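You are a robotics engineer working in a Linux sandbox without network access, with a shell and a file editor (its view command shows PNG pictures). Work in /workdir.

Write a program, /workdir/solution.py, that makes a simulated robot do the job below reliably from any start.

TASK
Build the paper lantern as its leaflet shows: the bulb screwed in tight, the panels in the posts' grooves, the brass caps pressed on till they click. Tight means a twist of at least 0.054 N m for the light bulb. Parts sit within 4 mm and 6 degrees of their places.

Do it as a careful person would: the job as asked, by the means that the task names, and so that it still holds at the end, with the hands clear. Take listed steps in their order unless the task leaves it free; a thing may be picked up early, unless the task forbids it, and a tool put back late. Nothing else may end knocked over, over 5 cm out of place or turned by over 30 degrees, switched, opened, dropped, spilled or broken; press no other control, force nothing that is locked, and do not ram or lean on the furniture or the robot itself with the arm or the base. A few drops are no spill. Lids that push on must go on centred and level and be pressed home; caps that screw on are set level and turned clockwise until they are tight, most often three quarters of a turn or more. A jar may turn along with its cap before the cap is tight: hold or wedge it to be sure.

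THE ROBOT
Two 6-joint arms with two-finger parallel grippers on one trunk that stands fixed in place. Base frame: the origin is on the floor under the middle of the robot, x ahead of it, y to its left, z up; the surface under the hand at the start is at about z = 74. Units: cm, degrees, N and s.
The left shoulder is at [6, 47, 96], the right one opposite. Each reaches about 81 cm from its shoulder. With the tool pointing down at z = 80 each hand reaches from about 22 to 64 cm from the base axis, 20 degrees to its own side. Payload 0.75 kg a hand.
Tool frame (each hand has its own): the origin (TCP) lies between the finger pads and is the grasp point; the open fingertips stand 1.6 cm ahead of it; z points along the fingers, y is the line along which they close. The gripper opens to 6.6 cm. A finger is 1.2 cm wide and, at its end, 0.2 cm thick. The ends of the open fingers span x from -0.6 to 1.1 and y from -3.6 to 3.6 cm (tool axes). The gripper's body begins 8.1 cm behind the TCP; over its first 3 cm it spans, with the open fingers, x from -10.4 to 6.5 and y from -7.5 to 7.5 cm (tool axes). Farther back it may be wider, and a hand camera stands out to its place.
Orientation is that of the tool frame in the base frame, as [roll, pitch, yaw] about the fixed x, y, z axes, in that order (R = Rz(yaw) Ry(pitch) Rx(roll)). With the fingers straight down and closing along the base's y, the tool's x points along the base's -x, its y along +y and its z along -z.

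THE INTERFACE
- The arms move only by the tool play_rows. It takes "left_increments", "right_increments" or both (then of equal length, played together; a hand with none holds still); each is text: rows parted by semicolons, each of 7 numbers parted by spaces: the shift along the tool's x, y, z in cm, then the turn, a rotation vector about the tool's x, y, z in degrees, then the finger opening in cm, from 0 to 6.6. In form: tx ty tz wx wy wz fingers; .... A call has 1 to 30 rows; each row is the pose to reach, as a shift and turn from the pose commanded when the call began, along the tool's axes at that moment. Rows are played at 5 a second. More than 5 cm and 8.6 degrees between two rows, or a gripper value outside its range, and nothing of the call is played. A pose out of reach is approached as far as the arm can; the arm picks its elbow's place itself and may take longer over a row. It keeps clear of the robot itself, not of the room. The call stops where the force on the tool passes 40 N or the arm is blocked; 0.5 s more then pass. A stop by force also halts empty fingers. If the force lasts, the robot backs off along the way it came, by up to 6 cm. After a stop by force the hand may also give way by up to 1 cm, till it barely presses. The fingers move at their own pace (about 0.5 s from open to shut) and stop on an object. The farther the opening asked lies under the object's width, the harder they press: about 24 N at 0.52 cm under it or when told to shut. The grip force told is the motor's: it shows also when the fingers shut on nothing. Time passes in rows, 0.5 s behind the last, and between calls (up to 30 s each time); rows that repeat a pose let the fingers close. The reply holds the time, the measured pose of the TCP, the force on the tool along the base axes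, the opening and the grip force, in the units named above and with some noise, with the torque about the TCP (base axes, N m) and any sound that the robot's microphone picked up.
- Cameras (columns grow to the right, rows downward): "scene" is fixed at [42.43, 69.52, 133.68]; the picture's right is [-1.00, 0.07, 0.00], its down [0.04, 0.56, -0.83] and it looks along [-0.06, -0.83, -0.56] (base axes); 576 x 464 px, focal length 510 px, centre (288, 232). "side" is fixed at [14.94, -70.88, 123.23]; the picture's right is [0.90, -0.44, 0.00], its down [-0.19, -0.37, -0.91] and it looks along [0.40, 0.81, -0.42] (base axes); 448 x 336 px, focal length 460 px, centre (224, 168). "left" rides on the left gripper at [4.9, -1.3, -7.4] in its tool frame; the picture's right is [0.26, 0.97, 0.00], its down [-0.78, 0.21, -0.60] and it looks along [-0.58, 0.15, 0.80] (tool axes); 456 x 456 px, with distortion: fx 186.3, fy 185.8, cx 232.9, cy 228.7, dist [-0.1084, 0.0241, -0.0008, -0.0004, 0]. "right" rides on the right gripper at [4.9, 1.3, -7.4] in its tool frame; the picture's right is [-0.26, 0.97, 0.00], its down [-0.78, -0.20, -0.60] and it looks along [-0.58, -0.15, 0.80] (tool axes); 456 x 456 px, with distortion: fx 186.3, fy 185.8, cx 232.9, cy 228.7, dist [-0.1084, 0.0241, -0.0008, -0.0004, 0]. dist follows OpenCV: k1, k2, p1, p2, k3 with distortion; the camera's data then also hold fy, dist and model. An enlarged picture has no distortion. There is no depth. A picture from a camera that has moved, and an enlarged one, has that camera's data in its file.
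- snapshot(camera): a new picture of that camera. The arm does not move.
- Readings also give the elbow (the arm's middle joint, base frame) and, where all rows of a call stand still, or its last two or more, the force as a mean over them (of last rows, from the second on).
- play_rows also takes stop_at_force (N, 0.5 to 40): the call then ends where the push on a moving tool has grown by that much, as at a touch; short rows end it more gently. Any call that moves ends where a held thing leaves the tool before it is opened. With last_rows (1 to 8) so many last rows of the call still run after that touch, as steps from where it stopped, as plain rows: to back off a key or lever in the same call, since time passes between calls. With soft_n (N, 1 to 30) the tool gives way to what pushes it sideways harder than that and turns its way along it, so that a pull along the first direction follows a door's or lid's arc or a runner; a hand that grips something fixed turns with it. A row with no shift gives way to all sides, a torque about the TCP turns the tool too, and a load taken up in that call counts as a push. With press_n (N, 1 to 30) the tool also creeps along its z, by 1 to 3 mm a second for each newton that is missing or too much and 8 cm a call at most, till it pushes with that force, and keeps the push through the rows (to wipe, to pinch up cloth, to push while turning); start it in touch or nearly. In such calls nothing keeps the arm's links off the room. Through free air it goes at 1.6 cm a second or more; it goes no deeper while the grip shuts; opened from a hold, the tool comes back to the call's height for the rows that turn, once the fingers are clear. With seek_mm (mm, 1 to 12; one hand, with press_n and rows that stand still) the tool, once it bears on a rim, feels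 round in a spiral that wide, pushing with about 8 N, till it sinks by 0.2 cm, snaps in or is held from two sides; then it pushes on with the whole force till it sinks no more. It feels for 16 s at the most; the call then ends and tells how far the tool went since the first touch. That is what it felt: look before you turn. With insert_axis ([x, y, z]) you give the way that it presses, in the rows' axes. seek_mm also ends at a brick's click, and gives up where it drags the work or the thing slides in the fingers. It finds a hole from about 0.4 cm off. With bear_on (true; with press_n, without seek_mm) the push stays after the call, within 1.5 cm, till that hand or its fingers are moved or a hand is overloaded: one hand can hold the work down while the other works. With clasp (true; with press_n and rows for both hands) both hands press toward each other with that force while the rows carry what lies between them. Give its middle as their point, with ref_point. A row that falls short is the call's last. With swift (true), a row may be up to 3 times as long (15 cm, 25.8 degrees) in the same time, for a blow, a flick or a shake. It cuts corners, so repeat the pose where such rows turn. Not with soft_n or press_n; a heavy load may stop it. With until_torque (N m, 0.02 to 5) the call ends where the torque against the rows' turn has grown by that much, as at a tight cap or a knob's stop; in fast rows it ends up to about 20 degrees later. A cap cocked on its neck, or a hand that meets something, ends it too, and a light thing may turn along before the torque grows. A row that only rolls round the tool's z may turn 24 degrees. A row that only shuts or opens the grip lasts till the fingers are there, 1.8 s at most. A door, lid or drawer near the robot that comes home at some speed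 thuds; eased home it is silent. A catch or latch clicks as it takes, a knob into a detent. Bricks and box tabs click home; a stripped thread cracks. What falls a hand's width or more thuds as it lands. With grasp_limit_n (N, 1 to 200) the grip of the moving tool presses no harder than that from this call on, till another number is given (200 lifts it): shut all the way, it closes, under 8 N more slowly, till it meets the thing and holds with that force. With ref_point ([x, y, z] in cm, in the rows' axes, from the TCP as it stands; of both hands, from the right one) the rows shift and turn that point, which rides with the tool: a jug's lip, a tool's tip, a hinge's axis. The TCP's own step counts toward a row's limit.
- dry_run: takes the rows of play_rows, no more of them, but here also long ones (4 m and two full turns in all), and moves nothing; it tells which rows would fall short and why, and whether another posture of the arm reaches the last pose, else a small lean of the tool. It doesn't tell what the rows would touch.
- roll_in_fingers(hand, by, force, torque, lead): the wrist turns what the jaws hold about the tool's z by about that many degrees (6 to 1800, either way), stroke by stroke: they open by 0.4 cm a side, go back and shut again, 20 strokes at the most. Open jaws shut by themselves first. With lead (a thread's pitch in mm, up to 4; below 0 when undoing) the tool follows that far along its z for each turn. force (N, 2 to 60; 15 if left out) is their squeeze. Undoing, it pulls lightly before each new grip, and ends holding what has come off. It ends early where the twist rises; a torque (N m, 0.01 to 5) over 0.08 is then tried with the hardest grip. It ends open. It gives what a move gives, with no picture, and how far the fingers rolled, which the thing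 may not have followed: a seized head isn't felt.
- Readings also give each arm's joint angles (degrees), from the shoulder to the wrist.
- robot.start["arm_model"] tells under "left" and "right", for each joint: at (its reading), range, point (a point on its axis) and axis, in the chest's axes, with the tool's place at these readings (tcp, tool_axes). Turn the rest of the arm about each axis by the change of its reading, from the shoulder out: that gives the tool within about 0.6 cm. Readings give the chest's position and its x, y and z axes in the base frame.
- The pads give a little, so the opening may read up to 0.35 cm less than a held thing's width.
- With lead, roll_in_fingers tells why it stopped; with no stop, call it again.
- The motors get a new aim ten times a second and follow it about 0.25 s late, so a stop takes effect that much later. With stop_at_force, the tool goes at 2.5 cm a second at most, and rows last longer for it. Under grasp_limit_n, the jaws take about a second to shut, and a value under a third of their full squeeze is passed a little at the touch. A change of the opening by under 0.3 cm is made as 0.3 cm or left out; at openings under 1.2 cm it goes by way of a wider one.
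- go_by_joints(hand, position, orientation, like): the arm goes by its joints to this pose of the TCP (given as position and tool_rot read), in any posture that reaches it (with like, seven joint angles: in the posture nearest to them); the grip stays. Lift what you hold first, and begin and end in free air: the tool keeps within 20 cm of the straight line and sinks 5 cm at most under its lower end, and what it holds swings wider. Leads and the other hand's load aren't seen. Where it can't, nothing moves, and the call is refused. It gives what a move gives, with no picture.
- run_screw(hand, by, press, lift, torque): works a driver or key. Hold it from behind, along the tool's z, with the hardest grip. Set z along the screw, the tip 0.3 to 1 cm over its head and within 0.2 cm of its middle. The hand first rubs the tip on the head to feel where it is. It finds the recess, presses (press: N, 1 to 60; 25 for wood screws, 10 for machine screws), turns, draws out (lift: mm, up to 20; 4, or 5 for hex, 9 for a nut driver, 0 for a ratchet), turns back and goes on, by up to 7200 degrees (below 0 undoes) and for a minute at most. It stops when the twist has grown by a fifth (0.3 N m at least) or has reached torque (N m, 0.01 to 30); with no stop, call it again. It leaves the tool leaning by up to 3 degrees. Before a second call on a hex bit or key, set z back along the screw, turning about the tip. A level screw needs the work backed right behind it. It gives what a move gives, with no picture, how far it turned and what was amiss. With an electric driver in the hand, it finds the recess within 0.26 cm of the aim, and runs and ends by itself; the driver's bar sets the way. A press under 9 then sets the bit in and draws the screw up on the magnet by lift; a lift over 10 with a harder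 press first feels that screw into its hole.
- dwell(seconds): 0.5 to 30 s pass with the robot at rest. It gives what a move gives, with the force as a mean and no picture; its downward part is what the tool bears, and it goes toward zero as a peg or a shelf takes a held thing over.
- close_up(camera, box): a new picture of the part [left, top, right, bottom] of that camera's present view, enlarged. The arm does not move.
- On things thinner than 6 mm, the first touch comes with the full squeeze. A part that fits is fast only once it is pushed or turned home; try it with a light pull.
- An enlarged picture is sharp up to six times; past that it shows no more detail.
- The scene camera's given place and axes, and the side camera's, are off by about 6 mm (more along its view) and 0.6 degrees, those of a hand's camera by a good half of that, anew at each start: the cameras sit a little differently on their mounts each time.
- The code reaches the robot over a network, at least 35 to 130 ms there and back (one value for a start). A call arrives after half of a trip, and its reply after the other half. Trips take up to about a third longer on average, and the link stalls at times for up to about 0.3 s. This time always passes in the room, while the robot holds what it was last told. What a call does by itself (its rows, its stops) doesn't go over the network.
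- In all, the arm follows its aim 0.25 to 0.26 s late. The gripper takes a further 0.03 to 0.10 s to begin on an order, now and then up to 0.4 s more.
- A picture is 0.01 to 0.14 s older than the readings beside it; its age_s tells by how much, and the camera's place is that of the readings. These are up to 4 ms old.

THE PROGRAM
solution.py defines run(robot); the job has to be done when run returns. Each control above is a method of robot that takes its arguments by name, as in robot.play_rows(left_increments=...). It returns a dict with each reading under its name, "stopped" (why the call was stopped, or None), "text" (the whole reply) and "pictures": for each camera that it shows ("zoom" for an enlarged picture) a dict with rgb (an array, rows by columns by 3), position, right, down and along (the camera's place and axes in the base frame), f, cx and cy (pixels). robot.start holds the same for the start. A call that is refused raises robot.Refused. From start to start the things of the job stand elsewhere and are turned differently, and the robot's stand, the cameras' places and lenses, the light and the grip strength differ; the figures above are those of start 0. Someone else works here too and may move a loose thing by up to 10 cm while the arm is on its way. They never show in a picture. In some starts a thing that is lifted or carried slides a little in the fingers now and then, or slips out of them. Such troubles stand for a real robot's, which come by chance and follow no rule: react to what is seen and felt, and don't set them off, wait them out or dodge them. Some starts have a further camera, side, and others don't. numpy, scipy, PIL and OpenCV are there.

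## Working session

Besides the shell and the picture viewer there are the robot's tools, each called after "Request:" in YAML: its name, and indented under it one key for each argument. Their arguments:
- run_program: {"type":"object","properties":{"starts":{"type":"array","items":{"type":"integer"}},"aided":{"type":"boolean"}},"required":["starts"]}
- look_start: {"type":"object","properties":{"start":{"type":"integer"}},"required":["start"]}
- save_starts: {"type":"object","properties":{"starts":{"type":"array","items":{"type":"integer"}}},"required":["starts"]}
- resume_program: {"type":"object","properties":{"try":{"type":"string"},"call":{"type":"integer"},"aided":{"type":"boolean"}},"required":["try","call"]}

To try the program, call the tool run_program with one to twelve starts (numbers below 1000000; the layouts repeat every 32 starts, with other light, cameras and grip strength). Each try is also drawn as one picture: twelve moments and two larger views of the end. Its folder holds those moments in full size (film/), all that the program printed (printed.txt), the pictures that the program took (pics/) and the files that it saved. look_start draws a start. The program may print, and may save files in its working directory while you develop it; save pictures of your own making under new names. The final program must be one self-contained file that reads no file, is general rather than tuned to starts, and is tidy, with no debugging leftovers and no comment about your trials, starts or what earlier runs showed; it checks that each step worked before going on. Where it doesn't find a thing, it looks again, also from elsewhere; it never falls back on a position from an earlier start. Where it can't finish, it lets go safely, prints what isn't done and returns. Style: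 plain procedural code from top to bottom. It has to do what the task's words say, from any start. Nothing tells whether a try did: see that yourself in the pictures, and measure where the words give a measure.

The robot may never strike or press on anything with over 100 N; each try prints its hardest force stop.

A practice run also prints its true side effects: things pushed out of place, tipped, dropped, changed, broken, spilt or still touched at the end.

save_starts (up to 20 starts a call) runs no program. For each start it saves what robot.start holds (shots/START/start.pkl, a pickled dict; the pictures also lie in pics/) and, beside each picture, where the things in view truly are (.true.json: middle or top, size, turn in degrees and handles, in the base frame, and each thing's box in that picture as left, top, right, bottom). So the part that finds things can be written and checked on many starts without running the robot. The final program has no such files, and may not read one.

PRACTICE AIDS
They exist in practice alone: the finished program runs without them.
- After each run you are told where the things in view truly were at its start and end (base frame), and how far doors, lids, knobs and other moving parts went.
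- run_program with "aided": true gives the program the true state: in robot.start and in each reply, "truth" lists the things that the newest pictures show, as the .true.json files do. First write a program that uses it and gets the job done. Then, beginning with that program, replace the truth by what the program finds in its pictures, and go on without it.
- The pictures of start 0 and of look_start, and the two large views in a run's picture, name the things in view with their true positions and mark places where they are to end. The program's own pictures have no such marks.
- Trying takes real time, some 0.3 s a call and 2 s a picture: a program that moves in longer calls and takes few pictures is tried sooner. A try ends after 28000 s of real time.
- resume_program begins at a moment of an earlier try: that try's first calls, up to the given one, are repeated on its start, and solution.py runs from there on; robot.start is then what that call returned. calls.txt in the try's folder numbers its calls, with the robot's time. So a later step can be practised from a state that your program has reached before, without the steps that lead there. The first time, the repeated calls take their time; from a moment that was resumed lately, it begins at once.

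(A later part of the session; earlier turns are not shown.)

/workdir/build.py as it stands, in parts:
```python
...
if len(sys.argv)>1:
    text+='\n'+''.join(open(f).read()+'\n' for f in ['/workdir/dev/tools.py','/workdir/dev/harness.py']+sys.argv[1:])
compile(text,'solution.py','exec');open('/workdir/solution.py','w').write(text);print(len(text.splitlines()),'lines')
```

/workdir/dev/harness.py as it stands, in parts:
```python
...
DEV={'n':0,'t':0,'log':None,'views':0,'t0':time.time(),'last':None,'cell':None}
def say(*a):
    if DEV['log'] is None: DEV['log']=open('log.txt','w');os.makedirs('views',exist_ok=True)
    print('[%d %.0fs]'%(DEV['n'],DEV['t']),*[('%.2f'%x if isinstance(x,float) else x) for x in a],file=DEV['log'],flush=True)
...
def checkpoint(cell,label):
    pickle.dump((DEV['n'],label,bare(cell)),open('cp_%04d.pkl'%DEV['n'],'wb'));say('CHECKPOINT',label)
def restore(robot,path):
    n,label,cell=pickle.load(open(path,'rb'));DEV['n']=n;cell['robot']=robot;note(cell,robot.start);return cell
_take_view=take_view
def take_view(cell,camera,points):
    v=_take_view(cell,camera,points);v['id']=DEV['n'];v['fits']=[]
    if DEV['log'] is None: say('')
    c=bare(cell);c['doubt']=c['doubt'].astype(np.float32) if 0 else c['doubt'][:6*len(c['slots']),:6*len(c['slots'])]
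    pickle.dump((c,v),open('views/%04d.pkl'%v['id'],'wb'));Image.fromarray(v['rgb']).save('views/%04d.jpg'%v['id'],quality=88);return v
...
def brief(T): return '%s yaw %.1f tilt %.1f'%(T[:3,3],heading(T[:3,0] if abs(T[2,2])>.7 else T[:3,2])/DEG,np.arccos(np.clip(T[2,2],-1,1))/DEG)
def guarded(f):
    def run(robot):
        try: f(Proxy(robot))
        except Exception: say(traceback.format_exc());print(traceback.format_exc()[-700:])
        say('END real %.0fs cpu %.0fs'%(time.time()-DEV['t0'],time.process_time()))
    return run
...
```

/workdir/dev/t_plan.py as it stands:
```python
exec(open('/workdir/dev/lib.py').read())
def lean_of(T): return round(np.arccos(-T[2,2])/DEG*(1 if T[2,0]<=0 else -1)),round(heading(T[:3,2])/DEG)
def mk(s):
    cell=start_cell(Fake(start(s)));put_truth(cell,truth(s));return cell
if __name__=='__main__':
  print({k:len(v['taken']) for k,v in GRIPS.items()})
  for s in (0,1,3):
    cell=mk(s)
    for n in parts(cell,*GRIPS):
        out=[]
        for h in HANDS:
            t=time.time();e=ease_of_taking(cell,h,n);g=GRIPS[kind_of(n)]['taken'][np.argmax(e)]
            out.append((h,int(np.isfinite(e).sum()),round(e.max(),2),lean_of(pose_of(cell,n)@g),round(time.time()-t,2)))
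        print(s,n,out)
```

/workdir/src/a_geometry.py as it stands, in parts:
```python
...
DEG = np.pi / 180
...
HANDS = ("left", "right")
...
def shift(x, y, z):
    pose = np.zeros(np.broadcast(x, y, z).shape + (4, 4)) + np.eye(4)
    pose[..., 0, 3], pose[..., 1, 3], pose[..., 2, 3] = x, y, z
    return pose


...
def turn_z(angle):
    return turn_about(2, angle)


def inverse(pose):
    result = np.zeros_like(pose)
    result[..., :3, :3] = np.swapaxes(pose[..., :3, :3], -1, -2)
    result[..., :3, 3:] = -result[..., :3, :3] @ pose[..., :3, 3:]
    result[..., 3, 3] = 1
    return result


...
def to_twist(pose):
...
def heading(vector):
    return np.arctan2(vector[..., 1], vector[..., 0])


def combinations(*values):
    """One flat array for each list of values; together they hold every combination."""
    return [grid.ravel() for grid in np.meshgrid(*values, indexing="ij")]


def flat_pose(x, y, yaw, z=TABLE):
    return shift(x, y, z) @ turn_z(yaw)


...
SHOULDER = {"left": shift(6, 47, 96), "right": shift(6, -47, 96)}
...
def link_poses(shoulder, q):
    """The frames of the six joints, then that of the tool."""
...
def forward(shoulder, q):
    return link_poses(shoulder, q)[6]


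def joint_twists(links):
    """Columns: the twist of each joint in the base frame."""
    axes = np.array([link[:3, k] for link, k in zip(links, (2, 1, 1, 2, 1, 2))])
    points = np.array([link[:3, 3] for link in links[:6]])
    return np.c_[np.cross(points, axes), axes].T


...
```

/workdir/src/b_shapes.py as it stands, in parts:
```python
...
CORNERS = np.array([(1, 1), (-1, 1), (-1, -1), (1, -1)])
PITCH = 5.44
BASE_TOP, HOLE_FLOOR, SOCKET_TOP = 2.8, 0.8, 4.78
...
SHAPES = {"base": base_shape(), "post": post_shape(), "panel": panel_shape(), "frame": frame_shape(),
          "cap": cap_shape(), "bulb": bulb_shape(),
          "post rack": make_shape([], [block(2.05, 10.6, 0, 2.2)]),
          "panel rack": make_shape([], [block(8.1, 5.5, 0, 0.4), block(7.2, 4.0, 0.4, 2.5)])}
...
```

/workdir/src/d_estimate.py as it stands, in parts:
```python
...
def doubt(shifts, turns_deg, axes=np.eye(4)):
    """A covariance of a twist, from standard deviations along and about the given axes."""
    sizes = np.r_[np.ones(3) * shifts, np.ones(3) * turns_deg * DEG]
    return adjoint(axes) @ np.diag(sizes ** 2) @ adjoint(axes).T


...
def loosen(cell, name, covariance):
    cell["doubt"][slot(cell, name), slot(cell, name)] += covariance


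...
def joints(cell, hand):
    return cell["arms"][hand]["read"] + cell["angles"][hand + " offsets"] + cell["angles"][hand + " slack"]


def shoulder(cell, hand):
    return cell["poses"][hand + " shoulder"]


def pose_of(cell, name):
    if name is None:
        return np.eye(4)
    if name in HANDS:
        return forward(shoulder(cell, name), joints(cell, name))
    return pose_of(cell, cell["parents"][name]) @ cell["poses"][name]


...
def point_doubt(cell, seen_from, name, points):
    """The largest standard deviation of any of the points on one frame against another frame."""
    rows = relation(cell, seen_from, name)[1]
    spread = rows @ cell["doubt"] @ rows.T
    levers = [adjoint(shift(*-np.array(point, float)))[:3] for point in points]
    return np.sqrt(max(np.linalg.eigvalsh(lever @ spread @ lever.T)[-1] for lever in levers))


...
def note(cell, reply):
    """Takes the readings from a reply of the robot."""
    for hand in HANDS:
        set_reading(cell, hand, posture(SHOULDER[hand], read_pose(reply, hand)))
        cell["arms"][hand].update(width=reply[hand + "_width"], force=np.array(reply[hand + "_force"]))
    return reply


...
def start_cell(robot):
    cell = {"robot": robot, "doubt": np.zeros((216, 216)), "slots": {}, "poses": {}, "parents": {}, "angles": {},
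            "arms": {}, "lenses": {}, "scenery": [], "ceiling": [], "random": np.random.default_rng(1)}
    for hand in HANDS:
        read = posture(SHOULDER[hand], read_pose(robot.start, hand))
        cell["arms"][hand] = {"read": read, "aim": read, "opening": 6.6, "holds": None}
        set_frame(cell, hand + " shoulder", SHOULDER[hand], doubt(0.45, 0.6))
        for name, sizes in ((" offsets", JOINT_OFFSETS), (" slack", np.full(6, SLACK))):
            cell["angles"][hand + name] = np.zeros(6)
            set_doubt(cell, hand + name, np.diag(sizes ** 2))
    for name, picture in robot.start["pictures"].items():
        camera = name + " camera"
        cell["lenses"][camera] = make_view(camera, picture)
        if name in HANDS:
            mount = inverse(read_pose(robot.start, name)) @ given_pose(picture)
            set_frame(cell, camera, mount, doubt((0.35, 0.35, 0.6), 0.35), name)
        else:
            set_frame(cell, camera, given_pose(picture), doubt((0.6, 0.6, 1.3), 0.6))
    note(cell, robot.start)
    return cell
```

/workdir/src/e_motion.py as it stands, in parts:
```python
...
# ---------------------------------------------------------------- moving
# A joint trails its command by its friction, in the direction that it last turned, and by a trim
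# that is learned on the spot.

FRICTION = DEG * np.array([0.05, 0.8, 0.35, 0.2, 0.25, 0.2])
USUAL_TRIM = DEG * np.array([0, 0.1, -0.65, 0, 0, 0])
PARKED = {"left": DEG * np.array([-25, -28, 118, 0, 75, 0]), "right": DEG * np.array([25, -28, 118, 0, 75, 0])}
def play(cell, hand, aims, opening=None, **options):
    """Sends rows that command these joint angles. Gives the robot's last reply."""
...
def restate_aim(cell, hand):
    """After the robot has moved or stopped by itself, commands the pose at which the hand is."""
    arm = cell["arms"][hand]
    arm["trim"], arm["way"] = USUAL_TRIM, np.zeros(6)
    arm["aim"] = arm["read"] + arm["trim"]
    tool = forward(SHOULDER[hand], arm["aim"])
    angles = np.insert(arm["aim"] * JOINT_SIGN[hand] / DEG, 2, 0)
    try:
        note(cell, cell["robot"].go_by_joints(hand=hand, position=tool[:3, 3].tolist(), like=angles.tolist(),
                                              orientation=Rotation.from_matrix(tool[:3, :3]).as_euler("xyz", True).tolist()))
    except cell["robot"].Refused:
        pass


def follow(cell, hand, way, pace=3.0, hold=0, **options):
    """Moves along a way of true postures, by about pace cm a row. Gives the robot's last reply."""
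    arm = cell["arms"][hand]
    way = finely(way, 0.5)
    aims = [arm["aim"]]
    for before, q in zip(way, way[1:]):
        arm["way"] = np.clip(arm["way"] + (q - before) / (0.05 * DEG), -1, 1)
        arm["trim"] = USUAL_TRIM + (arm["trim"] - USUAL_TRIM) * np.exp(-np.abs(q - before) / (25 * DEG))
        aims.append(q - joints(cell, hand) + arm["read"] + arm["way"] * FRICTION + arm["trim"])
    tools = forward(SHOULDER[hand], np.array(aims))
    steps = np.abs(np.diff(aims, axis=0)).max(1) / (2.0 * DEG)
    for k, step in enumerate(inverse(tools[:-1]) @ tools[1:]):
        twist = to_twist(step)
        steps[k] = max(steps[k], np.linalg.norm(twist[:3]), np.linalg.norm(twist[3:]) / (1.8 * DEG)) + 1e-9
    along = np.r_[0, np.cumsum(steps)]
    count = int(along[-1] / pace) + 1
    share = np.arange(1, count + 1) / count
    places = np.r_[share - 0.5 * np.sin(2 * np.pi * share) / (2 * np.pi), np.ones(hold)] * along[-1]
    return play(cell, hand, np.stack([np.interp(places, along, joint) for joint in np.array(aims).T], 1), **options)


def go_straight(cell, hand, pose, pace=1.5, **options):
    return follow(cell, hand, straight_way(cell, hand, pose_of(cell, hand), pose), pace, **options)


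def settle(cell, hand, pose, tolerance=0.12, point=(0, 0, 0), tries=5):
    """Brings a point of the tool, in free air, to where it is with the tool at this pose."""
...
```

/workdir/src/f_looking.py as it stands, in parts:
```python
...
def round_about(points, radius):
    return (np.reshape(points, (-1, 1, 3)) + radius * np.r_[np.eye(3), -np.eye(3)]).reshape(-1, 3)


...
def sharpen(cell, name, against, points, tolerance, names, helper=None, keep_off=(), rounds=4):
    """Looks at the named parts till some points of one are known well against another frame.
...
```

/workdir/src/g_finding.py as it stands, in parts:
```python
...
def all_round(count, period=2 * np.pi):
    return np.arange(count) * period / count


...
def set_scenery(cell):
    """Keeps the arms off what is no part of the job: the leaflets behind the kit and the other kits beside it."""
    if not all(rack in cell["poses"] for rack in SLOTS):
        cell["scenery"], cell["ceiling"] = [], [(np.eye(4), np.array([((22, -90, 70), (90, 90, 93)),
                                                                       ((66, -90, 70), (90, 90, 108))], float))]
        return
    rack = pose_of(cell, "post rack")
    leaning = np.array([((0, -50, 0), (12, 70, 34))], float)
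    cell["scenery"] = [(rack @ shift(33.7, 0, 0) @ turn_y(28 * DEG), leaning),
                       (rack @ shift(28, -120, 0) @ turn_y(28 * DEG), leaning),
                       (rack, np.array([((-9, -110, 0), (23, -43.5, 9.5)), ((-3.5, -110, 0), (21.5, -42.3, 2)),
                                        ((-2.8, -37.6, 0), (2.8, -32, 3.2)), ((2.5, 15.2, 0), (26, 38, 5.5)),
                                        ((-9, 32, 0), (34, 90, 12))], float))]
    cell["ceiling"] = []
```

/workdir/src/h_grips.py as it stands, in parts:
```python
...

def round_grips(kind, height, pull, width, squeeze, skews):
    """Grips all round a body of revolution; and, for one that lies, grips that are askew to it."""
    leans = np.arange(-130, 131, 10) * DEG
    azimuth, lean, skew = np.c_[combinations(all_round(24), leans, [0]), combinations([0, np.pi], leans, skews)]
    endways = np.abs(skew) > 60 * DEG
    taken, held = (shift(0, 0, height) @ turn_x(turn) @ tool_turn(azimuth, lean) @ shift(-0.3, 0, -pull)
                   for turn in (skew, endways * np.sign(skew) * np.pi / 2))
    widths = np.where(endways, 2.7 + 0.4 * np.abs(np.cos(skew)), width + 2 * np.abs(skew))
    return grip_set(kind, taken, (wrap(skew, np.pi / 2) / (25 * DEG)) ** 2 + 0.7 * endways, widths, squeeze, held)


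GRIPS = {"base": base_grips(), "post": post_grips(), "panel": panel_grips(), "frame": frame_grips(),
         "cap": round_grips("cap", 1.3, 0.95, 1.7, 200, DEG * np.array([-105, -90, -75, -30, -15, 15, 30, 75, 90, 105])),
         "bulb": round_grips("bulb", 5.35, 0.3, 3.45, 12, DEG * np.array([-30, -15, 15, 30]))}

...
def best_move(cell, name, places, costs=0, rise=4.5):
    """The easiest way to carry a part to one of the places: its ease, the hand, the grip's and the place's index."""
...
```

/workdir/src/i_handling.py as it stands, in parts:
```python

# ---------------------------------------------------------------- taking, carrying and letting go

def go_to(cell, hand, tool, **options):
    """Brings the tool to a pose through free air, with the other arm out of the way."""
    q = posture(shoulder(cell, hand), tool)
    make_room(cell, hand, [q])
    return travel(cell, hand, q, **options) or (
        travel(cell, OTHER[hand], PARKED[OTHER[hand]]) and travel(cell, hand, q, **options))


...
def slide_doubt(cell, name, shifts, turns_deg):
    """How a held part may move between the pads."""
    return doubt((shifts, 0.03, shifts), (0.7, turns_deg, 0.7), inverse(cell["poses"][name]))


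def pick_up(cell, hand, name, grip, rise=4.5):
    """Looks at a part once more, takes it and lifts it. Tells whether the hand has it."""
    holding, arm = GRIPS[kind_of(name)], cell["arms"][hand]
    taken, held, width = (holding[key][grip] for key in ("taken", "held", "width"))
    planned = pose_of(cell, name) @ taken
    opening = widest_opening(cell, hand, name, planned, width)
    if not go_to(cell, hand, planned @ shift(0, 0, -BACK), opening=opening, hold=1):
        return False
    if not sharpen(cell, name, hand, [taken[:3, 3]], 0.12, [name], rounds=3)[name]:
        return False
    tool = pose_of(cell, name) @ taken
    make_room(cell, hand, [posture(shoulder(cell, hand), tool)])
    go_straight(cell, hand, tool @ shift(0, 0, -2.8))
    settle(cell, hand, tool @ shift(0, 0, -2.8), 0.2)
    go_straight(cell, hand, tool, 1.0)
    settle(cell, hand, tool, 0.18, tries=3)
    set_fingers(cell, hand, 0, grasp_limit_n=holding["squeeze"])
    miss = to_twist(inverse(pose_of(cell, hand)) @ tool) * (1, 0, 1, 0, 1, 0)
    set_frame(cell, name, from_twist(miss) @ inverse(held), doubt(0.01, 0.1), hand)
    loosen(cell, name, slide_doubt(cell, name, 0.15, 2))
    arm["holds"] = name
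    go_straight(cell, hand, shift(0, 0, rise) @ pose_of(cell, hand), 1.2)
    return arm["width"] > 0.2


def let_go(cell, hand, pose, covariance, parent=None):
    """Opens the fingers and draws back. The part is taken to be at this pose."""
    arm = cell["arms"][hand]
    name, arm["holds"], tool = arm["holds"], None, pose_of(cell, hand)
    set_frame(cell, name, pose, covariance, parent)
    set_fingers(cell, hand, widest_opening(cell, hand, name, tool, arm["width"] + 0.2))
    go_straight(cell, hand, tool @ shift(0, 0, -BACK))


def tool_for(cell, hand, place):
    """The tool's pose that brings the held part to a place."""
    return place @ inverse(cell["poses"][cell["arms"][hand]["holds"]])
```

View /tmp/m.png

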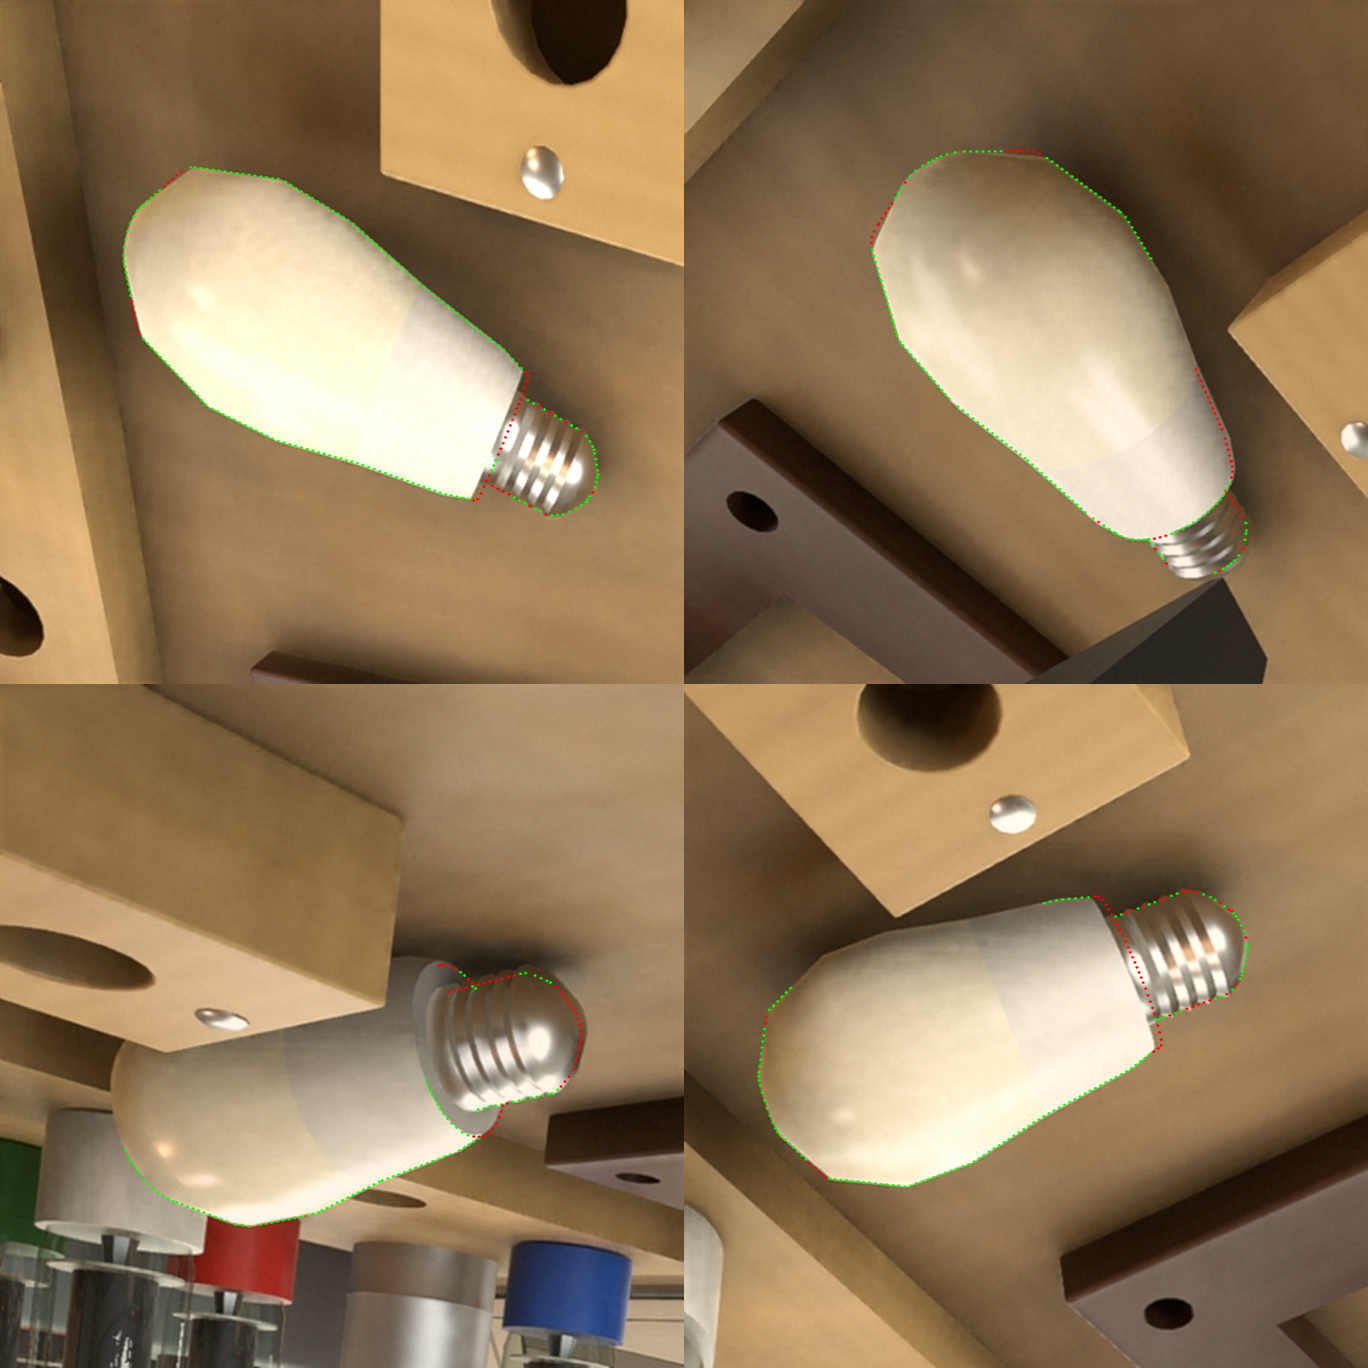

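```bash
cd /workdir && python3 - <<'E'
p='src/g_finding.py';s=open(p).read()
s=s.replace("((-2.8, -37.6, 0), (2.8, -32, 3.2))","((-2.9, -36.8, 0), (2.9, -32.25, 2.1))")
open(p,'w').write(s)
p='src/h_grips.py';s=open(p).read()
s=s.replace('''def round_grips(kind, height, pull, width, squeeze, skews):''','''def round_grips(kind, heights, pull, squeeze, skews):''')
s=s.replace('''    azimuth, lean, skew = np.c_[combinations(all_round(24), leans, [0]), combinations([0, np.pi], leans, skews)]
''','''    height, azimuth, lean, skew = np.c_[combinations(heights, all_round(24), leans, [0]),
                                        combinations(heights, [0, np.pi], leans, skews)]
    width = 2 * np.interp(height + 0.5, *SHAPES[kind]["profile"].T[::-1])
''')
s=s.replace('''round_grips("cap", 1.3, 0.95, 1.7, 200,''','''round_grips("cap", [1.3], 0.95, 200,''').replace('''round_grips("bulb", 5.35, 0.3, 3.45, 12,''','''round_grips("bulb", [3.2, 5.3], 0.4, 12,''')
open(p,'w').write(s)
p='src/e_motion.py';s=open(p).read()
s=s.replace('''USUAL_TRIM =''','''STIFFNESS = np.array([43, 265, 227, 10.4, 37, 10.4]) * 100
USUAL_TRIM =''')
s=s.replace('''def follow(cell''','''def give(cell, hand, q):
    """How far the joints give way under the upward force that the hand exerts on what it holds."""
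    arm, links = cell["arms"][hand], link_poses(shoulder(cell, hand), q)
    point = (links[6] @ cell["poses"][arm["holds"]] if arm["holds"] else links[6])[:3, 3]
    return arm["lift"] * (np.r_[Z, np.cross(point, Z)] @ joint_twists(links)) / STIFFNESS


def follow(cell''')
s=s.replace('''aims.append(q - joints(cell, hand) + arm["read"] + arm["way"] * FRICTION + arm["trim"])''','''aims.append(q - joints(cell, hand) + arm["read"] + arm["way"] * FRICTION + arm["trim"] + give(cell, hand, q))''')
s=s.replace('''arm["aim"] = arm["read"] + arm["trim"]''','''arm["aim"] = arm["read"] + arm["trim"] + give(cell, hand, joints(cell, hand))''')
s=s.replace('''# A joint trails its command by its friction, in the direction that it last turned, and by a trim
# that is learned on the spot.''','''# A joint trails its command by its friction, in the direction that it last turned, by what it gives
# way under a load, and by a trim that is learned on the spot.''')
open(p,'w').write(s)
p='src/d_estimate.py';s=open(p).read()
s=s.replace('"opening": 6.6, "holds": None}','"opening": 6.6, "holds": None, "lift": 0}')
open(p,'w').write(s)
p='src/i_handling.py';s=open(p).read()
s=s.replace('''    arm["holds"] = name
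''','''    arm.update(holds=name, lift=WEIGHT.get(name, 0))
''').replace('''    name, arm["holds"], tool = arm["holds"], None, pose_of(cell, hand)
''','''    name, tool = arm["holds"], pose_of(cell, hand)
    arm.update(holds=None, lift=0)
''').replace('''letting go
''','''letting go

WEIGHT = {"base": 4.0, "frame": 1.0}

''')
open(p,'w').write(s)
p='dev/harness.py';s=open(p).read()
s=s.replace("""            extra=[""","""            if k not in('close_up','snapshot'): DEV.setdefault('calls',[]).append((DEV['n'],k,kw,{a:b for a,b in r.items() if a not in('pictures','text','truth')}))
            extra=[""")
s=s.replace("""        say('END real""","""        pickle.dump(DEV.get('calls'),open('calls.pkl','wb'))
        say('END real""")
s=s.replace("""cell['robot']=robot;note(cell,robot.start);return cell""","""cell['robot']=robot;note(cell,robot.start)
    for h in HANDS: cell['arms'][h].setdefault('lift',0)
    cell.setdefault('ceiling',[]);return cell""")
s+='''
def lean_of(T): return 'lean %d az %d'%(round(np.arccos(-T[2,2])/DEG*(1 if T[2,0]<=0 else -1)),round(heading(T[:3,2])/DEG))
def rel(cell,name,place):
    t=to_twist(inverse(place)@pose_of(cell,name));return 'mm %s deg %s'%((t[:3]*10).round(1),(t[3:]/DEG).round(1))
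def photo(cell,camera,points,r=1): return take_view(cell,camera+' camera',round_about(points,r))
'''
open(p,'w').write(s)
E
OMP_NUM_THREADS=1 python3 dev/t_plan.py 2>&1 | sed 's/np.float64//g' | grep 'bulb'; ls runs/010_start0/*.pkl; tail -3 runs/010_start0/log.txt
cat > dev/e2.py <<'E'
def hole(cell,k): return pose_of(cell,'base')@shift(*PITCH*CORNERS[k],HOLE_FLOOR)@turn_z(np.pi+k*np.pi/2)
@guarded
def run(robot):
    cell=restore(robot,glob.glob('/workdir/runs/010_start0/cp_*.pkl') and sorted(glob.glob('/workdir/runs/010_start0/cp_*.pkl'))[0]);set_scenery(cell)
    site=flat_pose(45.5,6.3,np.pi/2)
    e,h,g,_=best_move(cell,'base',site[None]);say('base',e,h,lean_of(site@GRIPS['base']['held'][g]))
    say('picked',pick_up(cell,h,'base',g),cell['arms'][h]['width'],cell['arms'][h]['force'],brief(pose_of(cell,'base')))
    loosen(cell,'base',doubt(.2,4));say(sharpen(cell,'base',None,[(0,0,0)],.1,['base'],rounds=2),brief(pose_of(cell,'base')))
    go_straight(cell,h,tool_for(cell,h,shift(0,0,2)@site));say(brief(pose_of(cell,'base')));settle(cell,h,tool_for(cell,h,shift(0,0,2)@site),.2);say(brief(pose_of(cell,'base')))
    go_straight(cell,h,tool_for(cell,h,site),1);cell['arms'][h]['lift']=0;go_straight(cell,h,tool_for(cell,h,site),1);say(brief(pose_of(cell,'base')))
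    let_go(cell,h,site,doubt((.4,.4,.02),(.1,.1,3)));say(sharpen(cell,'base',h,[(7,7,0)],.05,['base']),brief(pose_of(cell,'base')))
    checkpoint(cell,'base placed')
    posts=['post %d'%k for k in (1,2,3,4)];holes=[0,1,2,3]
    for trial in range(4):
        far=max(holes,key=lambda k:np.linalg.norm(hole(cell,k)[:2,3]-(6,47)))
        e,h,g,_,name=max((best_move(cell,n,hole(cell,far)[None])+(n,) for n in posts),key=lambda m:m[0]);holes.remove(far);posts.remove(name)
        G=GRIPS['post']['held'][g];say(name,'hole',far,e,h,G[2,3],lean_of(pose_of(cell,name)@G),lean_of(hole(cell,far)@G))
        if e<-50: break
        say('picked',pick_up(cell,h,name,g),cell['arms'][h]['width'])
        say('went',go_to(cell,h,tool_for(cell,h,shift(0,0,4.5)@hole(cell,far))))
        go_straight(cell,h,tool_for(cell,h,shift(0,0,3)@hole(cell,far)),hold=1)
        loosen(cell,name,slide_doubt(cell,name,.2,2));loosen(cell,'base',doubt((.1,.1,0),(0,0,.5)))
        say(sharpen(cell,name,'base',[(0,0,0)],.03,['base',name]),point_doubt(cell,'base',name,[(0,0,0)]),rel(cell,name,hole(cell,far)))
        if trial==0: checkpoint(cell,'hover')
        for attempt in range(3):
            foot=cell['poses'][name][:3,3]
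            T=tool_for(cell,h,shift(0,0,2.4)@hole(cell,far));go_straight(cell,h,T);settle(cell,h,T,.1,foot);say('settled',rel(cell,name,hole(cell,far)))
            arm=cell['arms'][h];axis=forward(SHOULDER[h],arm['aim'])[:3,:3].T@-Z
            r=play(cell,h,np.array([arm['aim']]*3),press_n=8,seek_mm=4,insert_axis=axis.round(4).tolist());say('sought',rel(cell,name,hole(cell,far)),arm['force'])
            restate_aim(cell,h)
            loosen(cell,name,slide_doubt(cell,name,.1,2));loosen(cell,'base',doubt((.2,.2,0),(0,0,1)))
            say(sharpen(cell,name,'base',[(0,0,0)],.03,['base',name]),rel(cell,name,hole(cell,far)),brief(pose_of(cell,'base')))
            if (inverse(hole(cell,far))@pose_of(cell,name))[2,3]<1: break
            go_straight(cell,h,shift(0,0,1.5)@pose_of(cell,h))
        let_go(cell,h,inverse(pose_of(cell,'base'))@hole(cell,far),doubt((.03,.03,.3),(.7,.7,1)),'base')
        say(sharpen(cell,name,'base',[(0,0,17)],.03,['base',name]),rel(cell,name,hole(cell,far)))
        checkpoint(cell,'post in')
E
python3 build.py dev/e2.py
```

```text
{'base': 96, 'post': 208, 'panel': 302, 'frame': 20, 'cap': 1188, 'bulb': 1728}
0 bulb [('left', 0, (-inf), (151, -108), 0.0), ('right', 4, (-1.9), (-5, -173), 0.02)]
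1 bulb [('left', 0, (-inf), (151, -109), 0.0), ('right', 0, (-inf), (151, -109), 0.02)]
3 bulb [('left', 10, (-0.47), (11, -126), 0.02), ('right', 17, (-1.58), (51, 88), 0.02)]
runs/010_start0/cp_0044.pkl
runs/010_start0/cp_0189.pkl
[204 454s]    reply play_rows None left joints allow a turn about the tool's z of: [230.0, -110.0]
[205 456s]    reply play_rows None left joints allow a turn about the tool's z of: [230.0, -110.0]
[205 456s] END real 473s cpu 51s
1649 lines
```

Request:
resume_program:
  try: "010_start0"
  call: 44

```text
start 0: the program ran to its end; ended at 572 s after 232 calls; force stops 0; side effects: none; picture: runs/011_start0/film.png
truly, at the start (base frame, cm): lantern base middle [49.4, 0.5, 76.4], turned 94.0 degrees; lantern post middle [35.5, 23.3, 82.8], turned -90.0 degrees; lantern post middle [35.5, 18.1, 82.8], turned 90.0 degrees; lantern post middle [35.5, 12.9, 82.8], turned 0.0 degrees; lantern post middle [35.5, 7.7, 82.8], turned -90.0 degrees; paper panel middle [47.3, 20.0, 81.1], turned -90.0 degrees; paper panel middle [51.7, 20.0, 81.1], turned -90.0 degrees; paper panel middle [55.3, 20.0, 81.1], turned -90.0 degrees; paper panel middle [59.7, 20.0, 81.1], turned -90.0 degrees; lantern top frame middle [54.3, -17.5, 76.3], turned -88.0 degrees; light bulb middle [41.3, -21.4, 75.5], turned 72.0 degrees; brass post cap middle [32.6, 1.3, 74.8], turned -7.0 degrees; brass post cap middle [42.9, 22.5, 74.8], turned 21.0 degrees; brass post cap middle [29.8, -8.8, 74.8], turned 36.0 degrees; brass post cap middle [62.2, -6.9, 74.8], turned -163.0 degrees; yellow valve middle [36.6, -29.3, 78.2], turned -90.0 degrees
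truly, at the end (base frame, cm): lantern base middle [45.6, 6.3, 76.4], turned 88.0 degrees; lantern post middle [51.2, 11.5, 83.6], turned 178.0 degrees; lantern post middle [42.9, -8.0, 74.8], turned -69.0 degrees; lantern post middle [40.3, 11.9, 83.6], turned -92.0 degrees; lantern post middle [40.4, 1.8, 77.6], turned -6.0 degrees; paper panel middle [47.3, 20.0, 81.1], turned -90.0 degrees; paper panel middle [51.7, 20.0, 81.1], turned -90.0 degrees; paper panel middle [55.3, 20.0, 81.1], turned -90.0 degrees; paper panel middle [59.7, 20.0, 81.1], turned -90.0 degrees; lantern top frame middle [54.3, -17.5, 76.3], turned -88.0 degrees; light bulb middle [41.3, -21.4, 75.5], turned 72.0 degrees; brass post cap middle [32.6, 1.3, 74.8], turned -7.0 degrees; brass post cap middle [42.9, 22.5, 74.8], turned 21.0 degrees; brass post cap middle [29.8, -8.8, 74.8], turned 36.0 degrees; brass post cap middle [62.2, -6.9, 74.8], turned -163.0 degrees; tube shield middle [36.6, -34.8, 78.3], turned 90.0 degrees
```

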